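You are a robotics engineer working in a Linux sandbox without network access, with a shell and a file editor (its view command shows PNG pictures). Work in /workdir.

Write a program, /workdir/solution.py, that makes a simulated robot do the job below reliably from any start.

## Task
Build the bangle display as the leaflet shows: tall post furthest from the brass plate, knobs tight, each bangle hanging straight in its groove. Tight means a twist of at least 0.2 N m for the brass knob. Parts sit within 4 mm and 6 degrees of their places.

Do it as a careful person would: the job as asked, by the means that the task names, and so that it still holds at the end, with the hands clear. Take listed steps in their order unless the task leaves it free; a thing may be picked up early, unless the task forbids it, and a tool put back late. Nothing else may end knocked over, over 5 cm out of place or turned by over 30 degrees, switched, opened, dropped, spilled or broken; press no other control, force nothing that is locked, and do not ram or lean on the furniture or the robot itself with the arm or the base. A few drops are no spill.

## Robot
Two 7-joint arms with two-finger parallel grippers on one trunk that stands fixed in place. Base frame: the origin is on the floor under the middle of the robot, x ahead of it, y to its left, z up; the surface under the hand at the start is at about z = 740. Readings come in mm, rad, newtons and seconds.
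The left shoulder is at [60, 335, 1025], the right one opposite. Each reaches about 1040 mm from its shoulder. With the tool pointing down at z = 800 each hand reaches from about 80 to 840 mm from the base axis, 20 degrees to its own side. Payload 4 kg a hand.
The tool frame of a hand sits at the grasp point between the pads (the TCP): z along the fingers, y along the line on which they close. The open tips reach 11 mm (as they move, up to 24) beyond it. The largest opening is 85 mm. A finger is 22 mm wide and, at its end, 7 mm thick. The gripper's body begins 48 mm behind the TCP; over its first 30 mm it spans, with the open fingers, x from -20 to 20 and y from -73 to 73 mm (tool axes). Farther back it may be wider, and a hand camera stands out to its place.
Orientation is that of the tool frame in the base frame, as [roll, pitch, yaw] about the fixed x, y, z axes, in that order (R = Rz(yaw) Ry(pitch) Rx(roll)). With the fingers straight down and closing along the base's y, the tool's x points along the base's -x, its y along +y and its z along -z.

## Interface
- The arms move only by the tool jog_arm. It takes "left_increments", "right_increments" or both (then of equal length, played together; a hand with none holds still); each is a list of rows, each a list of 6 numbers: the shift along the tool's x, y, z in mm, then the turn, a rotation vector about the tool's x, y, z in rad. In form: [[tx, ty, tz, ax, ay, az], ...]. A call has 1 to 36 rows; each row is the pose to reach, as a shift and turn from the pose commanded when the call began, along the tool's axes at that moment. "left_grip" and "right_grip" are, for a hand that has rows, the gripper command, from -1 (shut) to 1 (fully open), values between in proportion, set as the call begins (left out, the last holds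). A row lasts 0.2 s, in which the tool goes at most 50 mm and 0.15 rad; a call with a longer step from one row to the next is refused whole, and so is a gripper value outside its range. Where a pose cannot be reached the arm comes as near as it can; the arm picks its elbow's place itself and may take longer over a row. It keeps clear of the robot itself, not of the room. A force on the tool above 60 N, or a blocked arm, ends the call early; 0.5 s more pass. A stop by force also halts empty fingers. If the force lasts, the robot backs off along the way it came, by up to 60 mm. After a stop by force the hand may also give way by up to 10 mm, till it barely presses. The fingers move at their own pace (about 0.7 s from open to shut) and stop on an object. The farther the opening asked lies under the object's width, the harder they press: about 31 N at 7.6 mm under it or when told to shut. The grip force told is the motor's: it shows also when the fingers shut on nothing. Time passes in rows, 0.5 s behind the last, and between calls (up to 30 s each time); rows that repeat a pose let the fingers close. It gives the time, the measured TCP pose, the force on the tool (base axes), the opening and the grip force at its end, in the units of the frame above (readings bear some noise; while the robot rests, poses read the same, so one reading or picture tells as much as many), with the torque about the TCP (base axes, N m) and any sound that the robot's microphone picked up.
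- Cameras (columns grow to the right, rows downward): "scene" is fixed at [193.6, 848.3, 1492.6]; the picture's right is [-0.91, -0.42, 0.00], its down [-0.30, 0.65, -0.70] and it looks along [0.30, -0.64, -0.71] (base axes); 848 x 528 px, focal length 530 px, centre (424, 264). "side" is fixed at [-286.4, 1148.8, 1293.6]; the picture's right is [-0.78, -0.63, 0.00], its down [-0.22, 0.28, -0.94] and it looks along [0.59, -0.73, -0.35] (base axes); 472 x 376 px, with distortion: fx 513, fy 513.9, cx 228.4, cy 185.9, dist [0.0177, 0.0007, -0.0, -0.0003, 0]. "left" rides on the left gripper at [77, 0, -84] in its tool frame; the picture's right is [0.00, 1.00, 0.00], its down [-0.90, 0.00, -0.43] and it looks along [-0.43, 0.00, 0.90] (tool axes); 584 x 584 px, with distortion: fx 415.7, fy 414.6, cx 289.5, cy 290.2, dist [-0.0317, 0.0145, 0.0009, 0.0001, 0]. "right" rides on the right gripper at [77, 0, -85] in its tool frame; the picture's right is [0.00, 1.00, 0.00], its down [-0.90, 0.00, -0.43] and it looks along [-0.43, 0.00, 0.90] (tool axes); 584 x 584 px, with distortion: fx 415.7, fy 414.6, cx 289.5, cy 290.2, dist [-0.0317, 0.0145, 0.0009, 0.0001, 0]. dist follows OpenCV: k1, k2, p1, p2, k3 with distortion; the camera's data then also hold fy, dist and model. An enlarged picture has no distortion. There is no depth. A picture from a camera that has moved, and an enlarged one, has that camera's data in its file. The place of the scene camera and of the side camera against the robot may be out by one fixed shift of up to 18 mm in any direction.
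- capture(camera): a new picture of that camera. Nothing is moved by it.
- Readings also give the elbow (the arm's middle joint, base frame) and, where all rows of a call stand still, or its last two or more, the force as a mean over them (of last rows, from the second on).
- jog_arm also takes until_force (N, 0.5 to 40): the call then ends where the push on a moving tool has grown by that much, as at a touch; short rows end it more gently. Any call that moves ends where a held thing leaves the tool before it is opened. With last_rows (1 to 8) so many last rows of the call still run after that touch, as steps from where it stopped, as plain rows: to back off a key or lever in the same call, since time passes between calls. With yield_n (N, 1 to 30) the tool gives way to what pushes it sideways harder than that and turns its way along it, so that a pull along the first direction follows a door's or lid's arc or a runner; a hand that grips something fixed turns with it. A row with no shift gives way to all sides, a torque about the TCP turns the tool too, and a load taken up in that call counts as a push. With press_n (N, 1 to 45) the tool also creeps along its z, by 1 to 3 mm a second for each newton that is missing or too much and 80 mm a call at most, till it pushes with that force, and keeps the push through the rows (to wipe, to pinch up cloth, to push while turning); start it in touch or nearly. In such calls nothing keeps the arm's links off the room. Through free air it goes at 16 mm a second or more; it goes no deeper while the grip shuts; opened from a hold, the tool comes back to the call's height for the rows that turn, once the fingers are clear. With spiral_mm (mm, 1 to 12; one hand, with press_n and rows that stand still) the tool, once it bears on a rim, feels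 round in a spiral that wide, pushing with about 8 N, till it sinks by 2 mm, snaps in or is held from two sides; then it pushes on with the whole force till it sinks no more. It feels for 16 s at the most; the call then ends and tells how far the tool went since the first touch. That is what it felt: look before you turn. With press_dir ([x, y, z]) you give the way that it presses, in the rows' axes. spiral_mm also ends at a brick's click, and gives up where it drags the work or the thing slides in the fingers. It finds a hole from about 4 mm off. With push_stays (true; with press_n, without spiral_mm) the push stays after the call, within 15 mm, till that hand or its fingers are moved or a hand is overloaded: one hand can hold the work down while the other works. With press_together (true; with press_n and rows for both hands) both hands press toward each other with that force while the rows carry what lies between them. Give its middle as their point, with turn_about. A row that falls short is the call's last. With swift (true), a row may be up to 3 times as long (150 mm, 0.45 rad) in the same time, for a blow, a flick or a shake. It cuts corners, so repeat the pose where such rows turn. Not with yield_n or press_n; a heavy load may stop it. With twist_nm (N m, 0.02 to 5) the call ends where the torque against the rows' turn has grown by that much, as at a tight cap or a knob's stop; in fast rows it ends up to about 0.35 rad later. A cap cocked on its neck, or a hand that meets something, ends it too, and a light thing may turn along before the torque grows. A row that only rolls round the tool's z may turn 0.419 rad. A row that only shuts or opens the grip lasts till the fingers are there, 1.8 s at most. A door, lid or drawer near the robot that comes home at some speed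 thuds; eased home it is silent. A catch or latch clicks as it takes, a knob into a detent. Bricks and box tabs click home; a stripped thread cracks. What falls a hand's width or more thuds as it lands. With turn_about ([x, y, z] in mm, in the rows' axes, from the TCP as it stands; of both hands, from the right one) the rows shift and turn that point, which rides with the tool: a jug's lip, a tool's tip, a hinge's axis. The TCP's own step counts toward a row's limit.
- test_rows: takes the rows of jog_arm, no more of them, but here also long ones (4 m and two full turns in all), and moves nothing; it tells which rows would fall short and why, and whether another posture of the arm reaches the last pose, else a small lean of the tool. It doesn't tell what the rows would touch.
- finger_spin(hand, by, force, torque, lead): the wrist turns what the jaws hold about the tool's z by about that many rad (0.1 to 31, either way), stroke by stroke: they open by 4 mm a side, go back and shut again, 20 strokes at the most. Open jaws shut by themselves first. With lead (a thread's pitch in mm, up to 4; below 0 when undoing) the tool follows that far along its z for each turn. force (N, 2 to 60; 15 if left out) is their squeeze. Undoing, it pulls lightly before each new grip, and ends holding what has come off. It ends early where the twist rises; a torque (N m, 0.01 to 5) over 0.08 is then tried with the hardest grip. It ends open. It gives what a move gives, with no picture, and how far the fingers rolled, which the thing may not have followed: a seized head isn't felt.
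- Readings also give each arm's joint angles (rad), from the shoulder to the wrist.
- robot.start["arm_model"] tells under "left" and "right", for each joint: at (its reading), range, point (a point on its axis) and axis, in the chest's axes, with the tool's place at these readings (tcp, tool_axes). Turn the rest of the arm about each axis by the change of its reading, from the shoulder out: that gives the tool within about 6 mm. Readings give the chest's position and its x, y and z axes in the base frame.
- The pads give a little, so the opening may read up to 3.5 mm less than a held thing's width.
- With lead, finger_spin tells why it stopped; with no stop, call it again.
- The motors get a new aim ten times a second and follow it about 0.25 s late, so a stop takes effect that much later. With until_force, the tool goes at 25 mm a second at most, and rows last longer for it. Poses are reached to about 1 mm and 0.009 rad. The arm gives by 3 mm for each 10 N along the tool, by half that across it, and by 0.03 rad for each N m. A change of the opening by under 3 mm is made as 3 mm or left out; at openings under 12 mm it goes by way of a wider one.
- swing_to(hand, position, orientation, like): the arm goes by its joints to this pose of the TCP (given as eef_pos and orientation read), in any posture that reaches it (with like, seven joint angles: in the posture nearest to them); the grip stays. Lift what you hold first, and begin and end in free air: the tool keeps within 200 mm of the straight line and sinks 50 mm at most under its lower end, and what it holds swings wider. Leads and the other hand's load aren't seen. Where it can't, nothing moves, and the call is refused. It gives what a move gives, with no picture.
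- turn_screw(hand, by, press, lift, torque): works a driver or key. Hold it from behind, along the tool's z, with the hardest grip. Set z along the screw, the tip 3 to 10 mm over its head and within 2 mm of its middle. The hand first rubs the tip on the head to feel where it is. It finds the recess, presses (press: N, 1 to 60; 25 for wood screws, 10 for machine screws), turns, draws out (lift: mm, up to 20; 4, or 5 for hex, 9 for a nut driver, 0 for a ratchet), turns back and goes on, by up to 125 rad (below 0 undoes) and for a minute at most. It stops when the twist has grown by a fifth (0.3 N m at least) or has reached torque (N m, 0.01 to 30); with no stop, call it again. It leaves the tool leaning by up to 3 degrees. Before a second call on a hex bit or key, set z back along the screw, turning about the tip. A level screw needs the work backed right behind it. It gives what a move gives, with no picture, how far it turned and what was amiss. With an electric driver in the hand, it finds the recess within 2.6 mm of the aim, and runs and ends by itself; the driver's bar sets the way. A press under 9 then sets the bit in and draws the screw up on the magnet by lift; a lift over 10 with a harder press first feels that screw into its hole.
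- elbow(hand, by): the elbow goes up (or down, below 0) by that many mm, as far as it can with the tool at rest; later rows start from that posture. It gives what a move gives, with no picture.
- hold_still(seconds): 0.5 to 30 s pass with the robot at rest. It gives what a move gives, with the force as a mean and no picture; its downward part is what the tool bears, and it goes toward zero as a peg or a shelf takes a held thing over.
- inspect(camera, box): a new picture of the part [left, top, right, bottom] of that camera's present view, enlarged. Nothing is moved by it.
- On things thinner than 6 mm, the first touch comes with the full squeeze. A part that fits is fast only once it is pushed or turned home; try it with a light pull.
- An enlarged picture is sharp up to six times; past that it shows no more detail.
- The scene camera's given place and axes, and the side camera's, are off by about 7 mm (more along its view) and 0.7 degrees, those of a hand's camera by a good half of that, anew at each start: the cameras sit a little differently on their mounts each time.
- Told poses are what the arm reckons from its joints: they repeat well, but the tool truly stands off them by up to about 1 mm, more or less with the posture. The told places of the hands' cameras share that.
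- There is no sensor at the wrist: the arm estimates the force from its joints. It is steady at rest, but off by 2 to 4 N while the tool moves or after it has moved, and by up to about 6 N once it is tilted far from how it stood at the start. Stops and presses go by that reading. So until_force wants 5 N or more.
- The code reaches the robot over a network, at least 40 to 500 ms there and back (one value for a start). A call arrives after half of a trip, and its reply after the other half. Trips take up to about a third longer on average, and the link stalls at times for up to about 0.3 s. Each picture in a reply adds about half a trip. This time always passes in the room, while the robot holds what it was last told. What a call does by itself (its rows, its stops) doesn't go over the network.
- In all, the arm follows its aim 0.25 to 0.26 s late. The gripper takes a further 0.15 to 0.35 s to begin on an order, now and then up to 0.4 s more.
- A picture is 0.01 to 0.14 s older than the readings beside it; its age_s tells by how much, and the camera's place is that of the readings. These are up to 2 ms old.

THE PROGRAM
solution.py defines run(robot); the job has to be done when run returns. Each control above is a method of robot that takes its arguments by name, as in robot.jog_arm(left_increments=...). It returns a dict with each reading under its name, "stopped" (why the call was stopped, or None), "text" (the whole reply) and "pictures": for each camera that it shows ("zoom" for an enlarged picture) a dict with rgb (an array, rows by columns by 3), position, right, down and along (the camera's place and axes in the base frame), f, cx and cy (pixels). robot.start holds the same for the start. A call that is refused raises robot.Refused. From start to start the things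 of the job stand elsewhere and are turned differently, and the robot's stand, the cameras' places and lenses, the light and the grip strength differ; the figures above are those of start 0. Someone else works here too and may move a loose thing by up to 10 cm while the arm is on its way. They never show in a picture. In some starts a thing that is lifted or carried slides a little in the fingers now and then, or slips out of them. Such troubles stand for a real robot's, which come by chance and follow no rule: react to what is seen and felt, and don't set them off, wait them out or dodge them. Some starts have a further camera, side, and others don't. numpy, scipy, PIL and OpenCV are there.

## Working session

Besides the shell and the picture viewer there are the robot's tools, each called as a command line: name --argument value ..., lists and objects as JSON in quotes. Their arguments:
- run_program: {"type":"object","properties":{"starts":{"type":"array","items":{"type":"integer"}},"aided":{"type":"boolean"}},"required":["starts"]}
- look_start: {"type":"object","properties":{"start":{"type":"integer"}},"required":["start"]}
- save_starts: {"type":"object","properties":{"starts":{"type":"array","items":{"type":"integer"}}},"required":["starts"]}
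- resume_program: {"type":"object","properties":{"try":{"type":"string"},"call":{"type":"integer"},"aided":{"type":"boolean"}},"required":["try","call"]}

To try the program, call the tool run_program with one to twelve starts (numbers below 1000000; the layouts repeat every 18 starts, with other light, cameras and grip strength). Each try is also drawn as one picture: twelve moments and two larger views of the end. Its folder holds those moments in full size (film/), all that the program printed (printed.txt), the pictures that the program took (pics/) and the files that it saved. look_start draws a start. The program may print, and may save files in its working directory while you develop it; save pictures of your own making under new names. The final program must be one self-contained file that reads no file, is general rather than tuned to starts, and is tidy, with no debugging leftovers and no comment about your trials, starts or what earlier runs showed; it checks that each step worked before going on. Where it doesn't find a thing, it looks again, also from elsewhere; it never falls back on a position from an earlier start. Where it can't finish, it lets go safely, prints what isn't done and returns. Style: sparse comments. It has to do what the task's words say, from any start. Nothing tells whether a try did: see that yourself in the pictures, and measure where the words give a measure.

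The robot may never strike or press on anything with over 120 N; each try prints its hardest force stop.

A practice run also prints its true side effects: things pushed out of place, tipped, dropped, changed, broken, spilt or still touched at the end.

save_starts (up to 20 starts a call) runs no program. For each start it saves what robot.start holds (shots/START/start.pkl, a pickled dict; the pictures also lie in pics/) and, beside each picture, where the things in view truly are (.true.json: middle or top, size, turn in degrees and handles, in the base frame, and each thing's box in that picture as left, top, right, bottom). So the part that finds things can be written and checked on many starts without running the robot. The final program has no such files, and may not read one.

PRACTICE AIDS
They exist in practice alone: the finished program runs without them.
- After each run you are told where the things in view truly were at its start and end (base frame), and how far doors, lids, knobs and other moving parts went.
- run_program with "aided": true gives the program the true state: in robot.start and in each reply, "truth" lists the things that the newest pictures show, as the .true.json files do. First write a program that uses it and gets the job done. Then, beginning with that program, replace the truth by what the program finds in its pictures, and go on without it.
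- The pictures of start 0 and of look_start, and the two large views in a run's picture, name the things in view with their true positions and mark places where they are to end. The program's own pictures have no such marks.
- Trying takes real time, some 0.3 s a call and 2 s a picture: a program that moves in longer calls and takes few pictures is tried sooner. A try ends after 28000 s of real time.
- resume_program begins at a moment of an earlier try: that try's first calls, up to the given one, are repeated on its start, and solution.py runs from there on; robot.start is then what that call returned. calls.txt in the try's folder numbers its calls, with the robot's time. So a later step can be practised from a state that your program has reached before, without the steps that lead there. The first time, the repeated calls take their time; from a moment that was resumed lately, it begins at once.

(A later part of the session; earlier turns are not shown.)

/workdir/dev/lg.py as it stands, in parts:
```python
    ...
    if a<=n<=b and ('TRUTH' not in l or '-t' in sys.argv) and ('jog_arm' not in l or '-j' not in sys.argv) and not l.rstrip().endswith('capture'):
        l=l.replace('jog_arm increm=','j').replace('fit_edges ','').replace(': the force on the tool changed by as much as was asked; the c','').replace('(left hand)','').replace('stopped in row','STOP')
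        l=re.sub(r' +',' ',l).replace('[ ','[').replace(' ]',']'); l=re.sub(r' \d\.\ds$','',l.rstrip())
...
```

```bash
cd /workdir/dev; grep -n "^#\|TRUTH green\|TRUTH yellow\|STUDY\|AIM\|!!!!!" ../runs/023_start132/log.txt | awk -F'[#: ]' '{ if ($3+0>0 && $0 ~ /^[0-9]+:#/) n=$3; if (n>=186 && n<=330) print }' | grep -v "capture\|inspect" | grep "TRUTH\|STUDY\|AIM\|!!!!!\|until_\|grip=-1" | sed 's/^[0-9]*://; s/ off .* F / F /; s/ elb.*q [-0-9.,]*//; s/jog_arm increm=//' | cut -c1-140 | uniq | head -50
```

```text
#187 298.4 4 until_=7 -> [ 515.2 -138.2  836.6] yaw 178 lean 20 F [ 1.5  0.3 -1.1] o 19.5   
#188 299.8 1 grip=-1.0 -> [ 515.1 -138.   836.8] yaw 177 lean 20 F [-0.5  1.   0.6] o 9.9   
!!!!! the green bangle at the left: induced drop
      TRUTH green chunky bangle (524.0, -122.0, 797.0) -92.0 79
    STUDY green bangle q 0.69 [ 518.8 -122.1  742.8] z [-1.5 -3.7  9.2] x [-0.7 -9.2 -3.8] 0.6s
    AIM green bangle [ 518.8 -122.1  742.8] z [-1.5 -3.7  9.2] x [-0.7 -9.2 -3.8] grip 0 tool [ 482.3 -134.3  779.2] [ 6.9  2.3 -6.9]
#217 345.2 7 until_=7 -> [ 475.4 -136.4  787.4] yaw 167 lean 46 F [ 0.1  1.7 -1.5] o 20.5 stopped in row 7 (left hand): the force on the too
!!!!! the green bangle at the left: the fingers met something at the green bangle
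      TRUTH green chunky bangle (544.0, -106.0, 797.0) -93.0 82
      TRUTH yellow chunky bangle (659.0, -28.0, 786.0) -93.0 5
    STUDY green bangle q 0.49 [ 549.7 -102.2  820.8] z [-0.  -1.3  9.9] x [-2.  -9.7 -1.3] 0.6s
    STUDY green bangle q 0.69 [ 540.4 -104.5  740. ] z [-3.5 -4.3  8.3] x [-0.8 -8.7 -4.8] 0.5s
    AIM green bangle [ 540.4 -104.5  740. ] z [-3.5 -4.3  8.3] x [-0.8 -8.7 -4.8] grip 0 tool [ 499.6 -118.   771. ] [ 7.7  2.5 -5.9]
#256 408.6 7 until_=7 -> [ 499.7 -118.2  771. ] yaw 162 lean 54 F [ 0.2  1.3 -1.9] o 20.5   
#257 409.8 1 grip=-1.0 -> [ 498.9 -118.3  771.1] yaw 162 lean 54 F [ 0.7  0.9 -2.6] o 0.0   
!!!!! the green bangle at the left: the fingers missed the green bangle
      TRUTH green chunky bangle (568.0, -100.0, 797.0) -90.0 86
      TRUTH yellow chunky bangle (676.0, -16.0, 786.0) -90.0 4
    STUDY green bangle q 0.48 [572.4 -96.3 816. ] z [-0.  -0.8 10. ] x [-1.6 -9.8 -0.8] 0.5s
    STUDY green bangle q 0.70 [562.9 -97.3 739.7] z [-3.3 -4.7  8.2] x [-0.6 -8.5 -5.2] 0.6s
    AIM green bangle [562.9 -97.3 739.7] z [-3.3 -4.7  8.2] x [-0.6 -8.5 -5.2] grip 0 tool [ 522.7 -112.9  770.4] [ 7.6  3.  -5.8]
#296 473.2 7 until_=7 -> [ 522.6 -113.3  770.5] yaw 162 lean 55 F [-0.7  0.6 -0.8] o 20.5   
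#297 474.4 1 grip=-1.0 -> [ 522.6 -113.2  770.3] yaw 162 lean 55 F [-0.5  1.2 -0.1] o 0.0   
!!!!! the green bangle at the left: the fingers missed the green bangle
      TRUTH green chunky bangle (592.0, -90.0, 796.0) -89.0 88
      TRUTH yellow chunky bangle (696.0, -4.0, 786.0) -89.0 5
    STUDY green bangle q 0.71 [587.5 -88.8 739.4] z [ 0.6 -4.9  8.7] x [-0.4 -8.7 -4.9] 0.6s
    AIM green bangle [587.5 -88.8 739.4] z [ 0.6 -4.9  8.7] x [-0.4 -8.7 -4.9] grip 0 tool [ 549.1 -105.5  771.9] [ 7.2  3.1 -6.1]
#325 520.9 7 until_=7 -> [ 538.3 -110.9  783.2] yaw 165 lean 52 F [ 0.8  0.8 -2.4] o 20.1 stopped in row 6 (left hand): the force on the too
!!!!! the green bangle at the left: the fingers met something at the green bangle
      TRUTH green chunky bangle (617.0, -87.0, 796.0) -92.0 91
      TRUTH yellow chunky bangle (724.0, -6.0, 786.0) -92.0 5
```

```bash
cd /workdir; ls; wc -l src/*.py; ls /workdir/dev
```

```text
dev
pics
runs
shots
solution.py
src
start0
  137 src/a_base.py
  746 src/b_see.py
  251 src/c_arm.py
  369 src/d_job.py
  485 src/e_job.py
 1988 total
build.py
cal0.py
debug.py
e_drop.py
e_drop2.py
e_drop3.py
e_drop4.py
e_drop5.py
e_torque.py
ed.py
fix0.npy
h.py
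kin.py
kz.py
lg.py
m0.npy
meas.py
mock.py
mock2.py
mock3.py
mock4.py
mont.py
mounts.pkl
pcases.py
pr.py
st1.py
st2.py
sum.py
t1.py
t10.py
t11.py
t12.py
t13.py
t14.py
t15.py
t16.py
t17.py
t18.py
t19.py
t2.py
t20.py
t21.py
t22.py
t23.py
t24.py
t25.py
t26.py
t27.py
t28.py
t29.py
t3.py
t30.py
t31.py
t32.py
t33.py
t34.py
t35.py
t36.py
t37.py
t38.py
t4.py
t5.py
t6.py
t7.py
t8.py
t9.py
v0.py
x0.py
x1.py
x2.py
```

```bash
cd /workdir; cat src/a_base.py
```

```text
"""Builds the bangle display with the left arm, guided by that hand's camera. Lengths are in mm."""
from collections import Counter, namedtuple
from contextlib import suppress
from itertools import combinations

import cv2
import numpy as np
from scipy.linalg import eigh
from scipy.ndimage import gaussian_filter1d
from scipy.optimize import least_squares, minimize
from scipy.spatial.distance import cdist
from scipy.spatial.transform import Rotation

TABLE_Z = 740.0
TRAY_TOP = 6.0
PLINTH = (260.0, 160.0, 30.0)
SOCKET_Y, SOCKET_WIDTH, SOCKET_DEPTH = 48.0, 20.7, 21.0
RACK_TOP, RACK_FLOOR = 30.0, 10.0
POST_WIDTH, TENON_WIDTH, TENON_LENGTH = 20.0, 14.0, 35.0
STUD_RADIUS, STUD_LENGTH = 2.9, 11.0
HUB = (40.0, 40.0, 36.0)
BAR_END, BAR_RADIUS, GROOVE_RADIUS = 130.0, 18.0, 15.0
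GROOVES = (45.0, 78.0, 111.0)
KNOB_PROFILE = ((11.3, 0.0), (13.1, 1.8), (13.1, 12.6), (11.0, 16.7), (6.5, 19.0), (0.5, 19.8))
RING_RADIUS, BEAD_RADIUS = 35.0, 5.0
RING_STAND, BOX_TOP = 46.0, 35.0
RING_SAG = 15.0

# The leaflet: each post's length, its bar's height over the table, its side of the plinth (the brass plate is at -y)
# and its bangles from the hub outward.
Tier = namedtuple('Tier', 'name length height side colours')
TIERS = (Tier('short', 110.0, 137.0, -1, ('green', 'blue', 'purple')),
         Tier('tall', 200.0, 227.0, 1, ('red', 'orange', 'yellow')))

X, Y, Z = np.eye(3)
DOWN = np.diag([-1.0, 1.0, -1.0])
CAMERA_AT, CAMERA_PITCH = np.array([77.0, 0.0, -84.0]), 25.45
rad = np.radians


def rot(vector):
    return cv2.Rodrigues(np.asarray(vector, float))[0]


def rotvec(matrix):
    return Rotation.from_matrix(matrix).as_rotvec()


def frame(place=(0, 0, 0), axes=np.eye(3)):
    pose = np.eye(4)
    pose[:3, :3], pose[:3, 3] = axes, place
    return pose


def apply(pose, points):
    return np.asarray(points, float) @ pose[:3, :3].T + pose[:3, 3]


def inverse(pose):
    return frame(-pose[:3, 3] @ pose[:3, :3], pose[:3, :3].T)


def nudged(pose, step):
    """The pose after a shift and a turn (degrees) along its own axes."""
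    return pose @ frame(step[:3], rot(rad(step[3:])))


def shifted(pose, by):
    return frame(pose[:3, 3] + by, pose[:3, :3])


def at_height(pose, z):
    return shifted(pose, Z * (z - pose[2, 3]))


def flat(place, yaw):
    return frame(place, rot(Z * rad(yaw)))


def heading(vector):
    return np.degrees(np.arctan2(vector[1], vector[0]))


def upright(pose):
    return flat(pose[:3, 3], heading(pose[:3, 0]))


def turns(axis, degrees):
    return [frame(axes=rot(axis * rad(d))) for d in degrees]


def hand_pose(place, yaw, lean=0.0):
    """Fingers down. At yaw 0 the camera is on the robot's side; a lean takes the wrist away from that side."""
    return frame(place, rot(Z * rad(yaw)) @ rot(Y * rad(lean)) @ DOWN)


def facing(yaw, lean=0.0):
    return hand_pose((0, 0, 0), yaw, lean)


def unit(vectors):
    return vectors / np.maximum(np.linalg.norm(vectors, axis=-1, keepdims=True), 1e-9)


def apart(a, b):
    return np.linalg.norm(a[:3, 3] - b[:3, 3])


def turned(a, b):
    return np.degrees(np.arccos(np.clip(((a[:3, :3] * b[:3, :3]).sum() - 1) / 2, -1, 1)))


def angle(a, b):
    return np.degrees(np.arccos(np.clip(unit(a) @ unit(b), -1, 1)))


def ramp(value, zero, one):
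    return np.clip((value - zero) / (one - zero), 0, 1)


def grid(xs, ys, zs):
    return np.stack(np.meshgrid(xs, ys, zs), -1).reshape(-1, 3).astype(float)


def circle(radius, z, count=24):
    turn = np.linspace(0, 2 * np.pi, count, endpoint=False)
    return np.c_[radius * np.cos(turn), radius * np.sin(turn), np.full(count, float(z))]


def square(width, z, y=0.0):
    return np.array([[-1, -1, 0], [1, -1, 0], [1, 1, 0], [-1, 1, 0]]) * width / 2 + (0, y, z)


def block(length, width, low, high):
    return grid((-length / 2, length / 2), (-width / 2, width / 2), (low, high))
```

```bash
cd /workdir; sed -n 1,400p src/b_see.py
```

```text
# ---------------------------------------------------------------- pictures

# Hue, its tolerance, and the saturations at which a colour begins and is sure.
TINTS = {'red': (2, 7, .5, .62), 'orange': (20, 6, .68, .76), 'yellow': (46, 10, .62, .72),
         'green': (115, 22, .32, .42), 'blue': (222, 20, .3, .45), 'purple': (280, 22, .3, .42),
         'brass': (43, 11, .48, .6)}


def read(image, pixels):
    """The picture's values at these pixels, whatever the shape of their array."""
    spots = pixels.astype(np.float32).reshape(-1, pixels.shape[-2], 2)
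    values = cv2.remap(image, spots[..., 0], spots[..., 1], cv2.INTER_LINEAR, borderMode=cv2.BORDER_REPLICATE)
    return values.reshape(pixels.shape[:-1] + image.shape[2:])


def finger_hulls(opening):
    """Convex pieces of the gripper that its own camera sees, in the tool frame."""
    tip = np.interp(opening, (29, 51, 85), (24.5, 21.5, 13))
    gap = opening / 2 + 0.3
    hulls = [grid((-20, 20), (-40, 40), (-62, -56))]
    for side in (-1, 1):
        pad = np.vstack([grid((-12, 12), (gap, gap + 9), [tip]), grid((-12, 12), (gap, gap + 15), (tip - 8, tip - 60))])
        link = np.vstack([grid((-14, 14), (gap + 3, gap + 32), (tip - 38, tip - 60)), grid((-14, 14), (35, 76), (-62, -75))])
        hulls += [pad * (1, side, 1), link * (1, side, 1)]
    return hulls


class View:
    """One picture with its camera; `mount` corrects the told place of the camera on the hand."""

    def __init__(self, picture, tool, opening, mount):
        self.rgb = np.asarray(picture['rgb'])[..., :3].astype(np.float32)
        u, _, vt = np.linalg.svd(np.c_[picture['right'], picture['down'], picture['along']])
        self.told = frame(picture['position'], u @ vt)
        self.focal = np.array([picture['f'], picture.get('fy', picture['f'])], float)
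        self.middle = np.array([picture['cx'], picture['cy']], float)
        self.lens = np.array(picture.get('dist', np.zeros(5)), float)
        self.tool = tool
        self.materials = {}
        smooth = cv2.GaussianBlur(self.rgb, (0, 0), 0.7)
        tint = (smooth[..., :2] - smooth[..., 1:]) / (smooth.sum(2, keepdims=True) + 90)
        self.layers = np.dstack([self.rgb.mean(2), 420 * tint]).astype(np.float32)
        self.remount(mount)
        self.mask = np.ones(self.rgb.shape[:2], np.uint8)
        self.hide(tool, finger_hulls(opening), 1)

    def remount(self, mount):
        self.pose = nudged(self.told, mount)
        self.eye = self.pose[:3, 3]

    def project(self, points):
        local = (np.asarray(points, float) - self.eye) @ self.pose[:3, :3]
        depth = np.maximum(local[..., 2], 5.0)
        x, y = local[..., 0] / depth, local[..., 1] / depth
        k1, k2, p1, p2, k3 = self.lens
        r = np.minimum(x * x + y * y, 1.5)
        gain = 1 + r * (k1 + r * (k2 + r * k3))
        bent = np.stack([x * gain + 2 * p1 * x * y + p2 * (r + 2 * x * x),
                         y * gain + p1 * (r + 2 * y * y) + 2 * p2 * x * y], -1)
        return bent * self.focal + self.middle

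    def rays(self, pixels):
        matrix = np.r_[np.c_[np.diag(self.focal), self.middle], [Z]]
        plain = cv2.undistortPoints(pixels.reshape(-1, 1, 2).astype(float), matrix, self.lens).reshape(pixels.shape)
        return unit(np.insert(plain, 2, 1.0, axis=-1) @ self.pose[:3, :3].T)

    def scale(self, points):
        """Pixels per mm."""
        return self.focal[0] / np.maximum((points - self.eye) @ self.pose[:3, 2], 5.0)

    def hide(self, pose, hulls, margin=3):
        for hull in hulls:
            corners = cv2.convexHull(self.project(apply(pose, hull)).clip(-2e4, 2e4).round().astype(np.int32))
            cv2.fillConvexPoly(self.mask, corners, 0)
            cv2.polylines(self.mask, [corners], True, 0, 2 * margin)

    def without(self, pose, hulls, margin=3):
        """A copy in which what these solids cover is left out."""
        other = object.__new__(View)
        other.__dict__.update(self.__dict__, mask=self.mask.copy())
        other.hide(pose, hulls, margin)
        return other

    def sees(self, pixels, border=4):
        size = np.array(self.mask.shape[::-1])
        index = pixels.round().clip(0, size - 1).astype(int)
        inside = ((pixels > border) & (pixels < size - 1 - border)).all(-1)
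        return inside & (self.mask[index[..., 1], index[..., 0]] > 0)

    def material(self, name):
        """How much each pixel looks like this material, from 0 to 1."""
        if name not in self.materials:
            smooth = cv2.GaussianBlur(self.rgb, (0, 0), 0.8) / 255
            hue, sat, val = cv2.split(cv2.cvtColor(smooth, cv2.COLOR_RGB2HSV))
            hue = (hue + 40) % 360 - 40
            if name == 'wood':
                like = (ramp(hue, 6, 12) * ramp(hue, 40, 34) * ramp(sat, .22, .35) * ramp(sat, .8, .72)
                        * np.maximum(ramp(hue, 30, 27), ramp(val, .62, .48)))
            elif name == 'velvet':
                like = ramp(sat, .36, .24) * ramp(val, .45, .65) * np.maximum(ramp(abs(hue - 40), 45, 30), ramp(sat, .1, .05))
            elif name == 'dark':
                like = ramp(val, .38, .2)
            else:
                middle, spread, weak, strong = TINTS[name]
                like = ramp(abs(hue - middle), 1.5 * spread, spread) * ramp(sat, weak, strong) * ramp(val, .06, .14)
                if name == 'brass':
                    like *= ramp(val, .35, .5)
            self.materials[name] = like.astype(np.float32)
        return self.materials[name]

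    def sample(self, name, points, unseen=0.0):
        pixels = self.project(points)
        return np.where(self.sees(pixels, 1), read(self.material(name), pixels), unseen)

    def contrast(self, pixels, normals, grain=40):
        """How plainly an edge crosses these normals at these pixels, from 0 to 1."""
        if 'slopes' not in self.materials:
            smooth = cv2.GaussianBlur(self.layers, (0, 0), 1.0)
            du, dv = (cv2.Sobel(smooth, -1, k, 1 - k, scale=0.125) for k in (1, 0))
            self.materials['slopes'] = np.dstack([(du * du).sum(2), 2 * (du * dv).sum(2), (dv * dv).sum(2)])
        uu, uv, vv = np.moveaxis(read(self.materials['slopes'], pixels), -1, 0)
        u, v = np.moveaxis(normals.astype(np.float32), -1, 0)
        across = uu * u * u + uv * u * v + vv * v * v
        return np.maximum(2 * across - uu - vv, 0) / (across + grain)

    def wooden_edges(self):
        """The long straight edges that border on wood, each as the rays to its two ends."""
        wood, detector = self.material('wood'), cv2.createLineSegmentDetector()
        found = [detector.detect(image.astype(np.uint8))[0] for image in (np.sqrt(255 * self.layers[..., 0]), 255 * wood)]
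        ends = np.vstack([np.zeros((1, 1, 4))] + [lines for lines in found if lines is not None]).reshape(-1, 2, 2)
        middles = ends.mean(1)
        wooden = read(cv2.blur(wood, (9, 9)), middles) > 0.2
        return self.rays(ends)[wooden & self.sees(middles) & (np.linalg.norm(ends[:, 1] - ends[:, 0], axis=1) > 25)]

    def edges(self, points, tangents, reach):
        """The strongest edge across each outline point: its pixel, the normal, the offset and the strength."""
        start = self.project(points)
        along = unit(self.project(points + 0.2 * tangents) - start)
        normal = np.c_[-along[:, 1], along[:, 0]]
        steps = np.arange(-reach - 2, reach + 2.01, 0.5)
        spots = (start[:, None, None] + steps[None, :, None, None] * normal[:, None, None]
                 + np.arange(-2, 3)[None, None, :, None] * along[:, None, None])
        profile = read(self.layers, spots.reshape(len(start), -1, 2)).reshape(len(start), len(steps), 5, 3).mean(2)
        slope = np.linalg.norm(gaussian_filter1d(profile, 1.6, axis=1, order=1), axis=2)
        usable = self.sees(start[:, None] + steps[None, :, None] * normal[:, None], 1)
        best = (slope * usable * (1 - 0.3 * (steps / (reach + 2)) ** 2))[:, 4:-4].argmax(1) + 4
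        before, peak, after = (slope[np.arange(len(start)), best + k] for k in (-1, 0, 1))
        offset = steps[best] + 0.5 * np.clip(0.5 * (before - after) / np.minimum(before - 2 * peak + after, -1e-6), -1, 1)
        return start + offset[:, None] * normal, normal, offset, peak


# ---------------------------------------------------------------- shapes of the parts

def along_path(corners, spacing, closed=True):
    """Points and tangents along a polygon, keeping a little off its sharp corners."""
    corners = np.asarray(corners, float)
    if closed:
        corners = np.vstack([corners, corners[:1]])
    lengths = np.linalg.norm(np.diff(corners, axis=0), axis=1)
    ends = np.cumsum(lengths)
    count = max(4, int(ends[-1] / spacing))
    marks = (np.arange(count) + 0.5) * ends[-1] / count
    index = np.searchsorted(ends, marks)
    left = ends[index] - marks
    tangents = unit(corners[index + 1] - corners[index])
    keep = (lengths[index] < 3 * spacing) | (np.minimum(left, lengths[index] - left) > 0.5 * spacing)
    return np.hstack([corners[index + 1] - tangents * left[:, None], tangents])[keep]


def silhouette(view, pose, hulls, spacing):
    """The outline of a union of convex solids, as rows of point and tangent in their frame."""
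    pixels = [view.project(apply(pose, hull)).astype(np.float32) for hull in hulls]
    order = [cv2.convexHull(p, returnPoints=False).ravel() for p in pixels]
    rows = []
    for i, hull in enumerate(hulls):
        path = along_path(hull[order[i]], spacing[i])
        spots = view.project(apply(pose, path[:, :3]))
        free = [all(cv2.pointPolygonTest(pixels[k][order[k]], tuple(spot), True) < -1.5
                    for k in range(len(hulls)) if k != i) for spot in spots.tolist()]
        rows.append(path[free])
    return np.vstack(rows)


def balls(centres, radius):
    return np.c_[centres, np.broadcast_to(radius, len(centres))]


def attitudes(heights, yaws=(0,), tilts=(np.eye(4),)):
    """Poses over the origin at these heights above the table."""
    return [flat((0, 0, TABLE_Z + z), yaw) @ tilt for z in heights for yaw in yaws for tilt in tilts]


def taken(lying, lean, depth, tip=24.5):
    """The pose in the tool frame of a part that lies so, when the leaning fingers reach that far below the origin."""
    lowest = np.array([-11.0 * np.sign(lean), 0, tip])
    return inverse(hand_pose((0, 0, -depth), 0, lean) @ frame(-lowest)) @ lying


class Pads:
    """The free edges of the wide open pads, in the tool frame."""

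    def outline(self, view, pose):
        return np.vstack([along_path(np.array(edge) * (1, side, 1), 2, closed=False) for side in (-1, 1)
                          for edge in ([(-7, 42.5, 11), (7, 42.5, 11)], [(-10.6, 42.5, 6), (-10.6, 42.5, -22)])])


class Plinth:
    """Its frame is in the middle of its top, x along its length."""
    hulls = [block(*PLINTH[:2], -PLINTH[2], 0)]
    rim = [np.roll(square(1, 0) * PLINTH, k, axis=0)[:2] for k in range(4)]
    balls = balls(along_path(square(2, -15) * (115, 65, 1), 15)[:, :3], 15)
    rests = attitudes([PLINTH[2]], range(0, 180, 4))
    marks = [('wood', grid(np.linspace(-120, 120, 9), (-70, -35, 0, 35, 70), [0]), 1.0),
             ('wood', along_path(square(2, 0) * (152, 102, 0), 25)[:, :3], -1.0),
             ('dark', grid((-4, 4), (-52, -44, 44, 52), [0]), 0.1)]

    def outline(self, view, pose):
        sockets = [along_path(square(SOCKET_WIDTH, 0, side * SOCKET_Y), 3.5) for side in (-1, 1)]
        return np.vstack([silhouette(view, pose, self.hulls, [7])] + sockets)


class Socket:
    def outline(self, view, pose):
        return along_path(square(SOCKET_WIDTH, 0), 1.0)


Fit = namedtuple('Fit', 'pose quality')

# A way to hold a part: its pose in the tool frame, the jaws' width on it and their opening round it, how far they reach
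# over it, how much short of that still holds, from how far it is looked at, and how often it has to be put down and
# taken anew before it can be fitted.
Grip = namedtuple('Grip', 'held width opening overlap spare standoff regrips')
LYING = frame(axes=rot(Y * rad(90)))


def best_of(fits):
    return max(fits, key=lambda fit: fit.quality, default=Fit(None, 0.0))


class Part:
    """What is known of a kind of part.

    hulls: what it hides. balls: the room it takes. marks: its materials. likes: turns that leave it as it is.
    rests: how it is supplied. strays: groups of ways in which it may come to lie. lays: how it is let go, and then lies.
    plain, faint: the least score of its marks, as supplied and astray. sure, likely: that of a fit. seen: that which confirms it.
    near, adrift, play: the doubts of its pose before it is taken, when astray, and on the display.
    slides, swings: how it may have moved in the fingers.
    """
    count, sure, likely, seen, tolerance = 2, 0.45, 0.45, 0.4, 5.0
    centre = np.zeros(3)
    variants = [np.eye(4)]
    slides, swings = range(-8, 25, 8), range(-24, 25, 12)

    @property
    def stray_marks(self):
        return self.marks

    def fit(self, views, guess, doubt, about=None):
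        return fit_edges(views, self, guess, doubt, about)

    def spot(self, views, guess):
        """Fits it as it is supplied."""
        return self.fit(views, guess, self.near)

    def weighed(self, views, fit):
        """The less of it is in sight, the less a fit counts."""
        shown = np.mean([view.sees(view.project(apply(fit.pose, self.balls[:, :3]))) for view in views])
        return Fit(fit.pose, fit.quality * ramp(shown, 0.1, 0.5))

    def seek(self, views, around, reach):
        """Rough poses at which it may lie astray."""
        return [guess for poses in self.strays for guess in search(views, self.stray_marks, poses, around, reach, self.cell)]

    def fit_stray(self, views, guess):
        return self.weighed(views, self.fit(views, guess, self.adrift, guess @ frame(self.centre)))

    def examine(self, views, guess):
        """Fits it however it lies."""
        return best_of(self.fit_stray(views, guess @ frame(self.centre) @ turn @ frame(-self.centre)) for turn in self.variants)

    def locate(self, view, guess):
        return self.fit([view], guess, self.near, upright(guess))


class Post(Part):
    """Its frame is in the middle of its foot."""
    count, lift, cell, plain, faint, sure, likely = 1, 60.0, 3.0, 0.3, 0.9, 0.56, 0.5
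    likes = turns(Z, range(0, 360, 90))
    near, adrift, play = (4, 4, 1, 0.2, 0.2, 1.5), (4, 4, 4, 3, 3, 8), (0.5, 0.5, 3, 0.7, 0.7, 1.5)
    rests = attitudes([RACK_FLOOR])

    def __init__(self, tier):
        self.kind, self.length = f'{tier.name} post', tier.length
        length, neck = tier.length, tier.length + TENON_LENGTH
        top = neck + STUD_LENGTH
        self.centre = Z * 0.44 * top
        self.stud = np.vstack([circle(STUD_RADIUS, neck + 2, 12), circle(STUD_RADIUS, top - 0.5, 12)])
        tenon = np.vstack([block(TENON_WIDTH, TENON_WIDTH, length, neck - 2), square(TENON_WIDTH - 2, neck)])
        self.hulls = [block(POST_WIDTH, POST_WIDTH, 0, length), tenon, self.stud]
        levels = np.arange(12, top, 12)
        self.balls = balls(grid([0], [0], levels), np.interp(levels, (length - 10, length, neck), (13, 10, 6)))
        levels = np.linspace(SOCKET_DEPTH + 5, length, 7)
        self.marks = [('wood', grid([0], [0], np.r_[levels, neck - 12]), 1.0),
                      ('wood', np.vstack([circle(24, z, 6) for z in levels[::2]]), -0.6),
                      ('wood', grid([0], [0], (top + 12, top + 24)), -0.2),
                      ('brass', grid([0], [0], (top - 5, top - 1)), 0.35)]
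        # Rows of level, width, and what it counts to find two edges that far apart there, and to find wood there.
        self.signs = np.array([(z, POST_WIDTH, 0.1, 0.06) for z in np.linspace(SOCKET_DEPTH, length - 6, 10)]
                              + [(length + z, TENON_WIDTH, 0.17, 0.08) for z in (8, 18, 28)]
                              + [(length + z, POST_WIDTH, -0.1, 0) for z in (8, 18, 28)]
                              + [(z, POST_WIDTH, -0.1, -0.03) for z in (-8, -18)]
                              + [(top + z, TENON_WIDTH, -0.05, -0.05) for z in (4, 14)])
        self.lays = [(lay, lay) for lay in (frame(Z * POST_WIDTH / 2) @ LYING @ frame(-self.centre), np.eye(4))]
        self.grips = [Grip(frame((0, 0, length + 26), DOWN), TENON_WIDTH, 36.0, 44.0, 8.0, 66.0, 0),
                      Grip(taken(LYING @ frame(-Z * min(95, length - 28)), 45, 8), POST_WIDTH, 33.0, 32.0, 6.0, 70.0, 0)]
        places = sorted(np.arange(20, length - 10, 25), key=lambda z: abs(z - self.centre[2]))
        self.grips += [Grip(taken(lying @ frame(-Z * z), lean, 8), POST_WIDTH, 33.0, 26.0, 6.0, 70.0, 1)
                       for z in places for lean in (0, 20, -20, 40) for lying in turns(Y, (90, -90))]

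    def scores(self, views, poses):
        """How well the pictures show it at each of these poses: wood between two edges, which step in at the tenon."""
        levels, widths, for_edges, for_wood = self.signs.T
        axis = poses[:, :3, 2]
        line = poses[:, None, :3, 3] + levels[:, None] * axis[:, None]
        edges, wood = [], []
        for view in views:
            side = unit(np.cross(axis, line[:, 5] - view.eye))[:, None]
            half = abs(side @ poses[:, :3, :2]).sum(2) * widths / 2
            pixels = np.array([view.project(line + k * half[..., None] * side) for k in (-1, 1)])
            normals = unit(pixels[0, :, 9] - pixels[0, :, 0])[:, None, ::-1] * (-1, 1)
            edges.append(np.where(view.sees(pixels, 1).all(0), np.sqrt(view.contrast(pixels, normals, 15).prod(0)), np.nan))
            wood.append(view.sample('wood', line, np.nan))
        return sum(np.nansum(seen, 0) / ((~np.isnan(seen)).sum(0) + 0.3) @ weights
                   for seen, weights in ((edges, for_edges), (wood, for_wood)))

    def seek(self, views, around, reach):
        """Any straight wooden edge may be one of its four long ones, at any place along it."""
        steps = np.array([turn @ frame((POST_WIDTH / 2, POST_WIDTH / 2, -z))
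                          for turn in turns(Z, range(0, 360, 15)) for z in np.arange(15, self.length, 12)])
        guesses = []
        for middle, along in edges_in_space(views, around, reach + self.length / 2):
            across = unit(np.cross(Z, along))
            poses = np.vstack([frame(middle, np.c_[np.cross(across, way), across, way]) @ steps for way in (along, -along)])
            lowest = poses[:, 2, 3] + np.minimum(poses[:, 2, 2], 0) * (self.length + TENON_LENGTH)
            scores = self.scores(views, poses) * (lowest > TABLE_Z - 4)
            guesses.append(Fit(poses[scores.argmax()], scores.max()))
        return sorted(guesses, key=lambda guess: -guess.quality)[:12]

    def examine(self, views, guess):
        """What fits a longer post about as well is only the upper part of that."""
        fit = best_of(self.fit_stray(views, near.pose) for near in self.seek(views, apply(guess, self.centre), 30)[:3])
        rival = best_of(post.fit_stray(views, fit.pose @ frame(Z * (self.length - post.length)))
                        for post in POSTS.values() if fit.quality and post.length > self.length)
        return Fit(fit.pose, fit.quality * (rival.quality < 0.9 * fit.quality))

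    def outline(self, view, pose):
        body = block(POST_WIDTH, POST_WIDTH, SOCKET_DEPTH - 0.5 if pose[2, 2] > 0.9 else 0, self.length)
        return np.vstack([silhouette(view, pose, [body, self.hulls[1]], [4, 1.5]), silhouette(view, pose, [self.stud], [1.5])])

    def spot(self, views, guess):
        return best_of(self.fit(views, guess @ turn, (3, 3, 0.5, 0.1, 0.1, 8)) for turn in turns(Z, (0, 30, 60)))

    def in_hand(self, view, guess, doubt):
        return fit_edges([view], FreePost(self), guess, doubt * np.array([4, 0.6, 4, 0.4, 3, 1]), view.tool)


class FreePost:
    """A post with its foot in sight."""

    def __init__(self, post):
        self.post = post

    def outline(self, view, pose):
        rows = silhouette(view, pose, self.post.hulls[:1], [1.2])
        rows = rows[((rows[:, 2] < 1) | (np.arange(len(rows)) % 3 == 0)) & (rows[:, 2] < self.post.length - 3)]
        return np.vstack([rows, silhouette(view, pose, [self.post.stud], [1])])


class Bar(Part):
    """Its frame is in the middle of the hub, x along the bar and z along the hole."""
    kind, lift, cell, plain, faint = 'bar', 60.0, 4.0, 1.4, 1.2
    likes = [flip @ turn for flip in turns(X, (0, 180)) for turn in turns(Z, (0, 180))]
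    variants = turns(X, range(0, 180, 30))
    near, adrift, play = (4, 4, 3, 3, 1, 2), (4, 5, 5, 8, 3, 3), (1, 1, 3, 0.7, 0.7, 1.5)
    rests = attitudes([TRAY_TOP + BAR_RADIUS], range(0, 180, 4))
    strays = [attitudes(range(22, 71, 12), range(0, 180, 4), turns(Y, range(-18, 19, 9))),
              attitudes([tier.height + z for tier in TIERS for z in (0, 18, 36)], range(0, 180, 4))]
    lays = [(lay, frame(Z * HUB[2] / 2)) for lay in (frame(Z * HUB[2] / 2), frame(Z * 26, rot(X * rad(34))))]
    grips = [Grip(frame((0, 0, 12.5), DOWN), HUB[1], 52.0, 30.0, 17.0, 110.0, 0),
             Grip(taken(turns(X, [90])[0], 0, 0, tip=23), HUB[2], 48.0, 22.0, 8.0, 110.0, 1)]
    profile = np.array([(HUB[0] / 2, BAR_RADIUS)]
                       + [step for g in GROOVES for step in ((g - 9, BAR_RADIUS), (g, GROOVE_RADIUS), (g + 9, BAR_RADIUS))]
                       + [(BAR_END - 3, BAR_RADIUS), (BAR_END, BAR_RADIUS - 3)])
    hub = block(*HUB[:2], -HUB[2] / 2, HUB[2] / 2)
    hulls = [hub] + [np.vstack([circle(BAR_RADIUS, x, 16) for x in ends])[:, ::-1]
                     for ends in ((HUB[0] / 2, BAR_END), (-HUB[0] / 2, -BAR_END))]
    balls = np.vstack([balls(grid(np.arange(-117, 118, 13), [0], [0]), 18.5), balls(block(22, 22, -9, 9), 11)])
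    marks = [('wood', np.delete(grid((-14, 0, 14), (-14, 0, 14), [18]), 4, 0), 1.0),
             ('dark', grid([0], [0], [18]), 0.15),
             ('velvet', grid(np.r_[-120:-25:15, 30:125:15], (-7, 7), [10]), 1.0),
```

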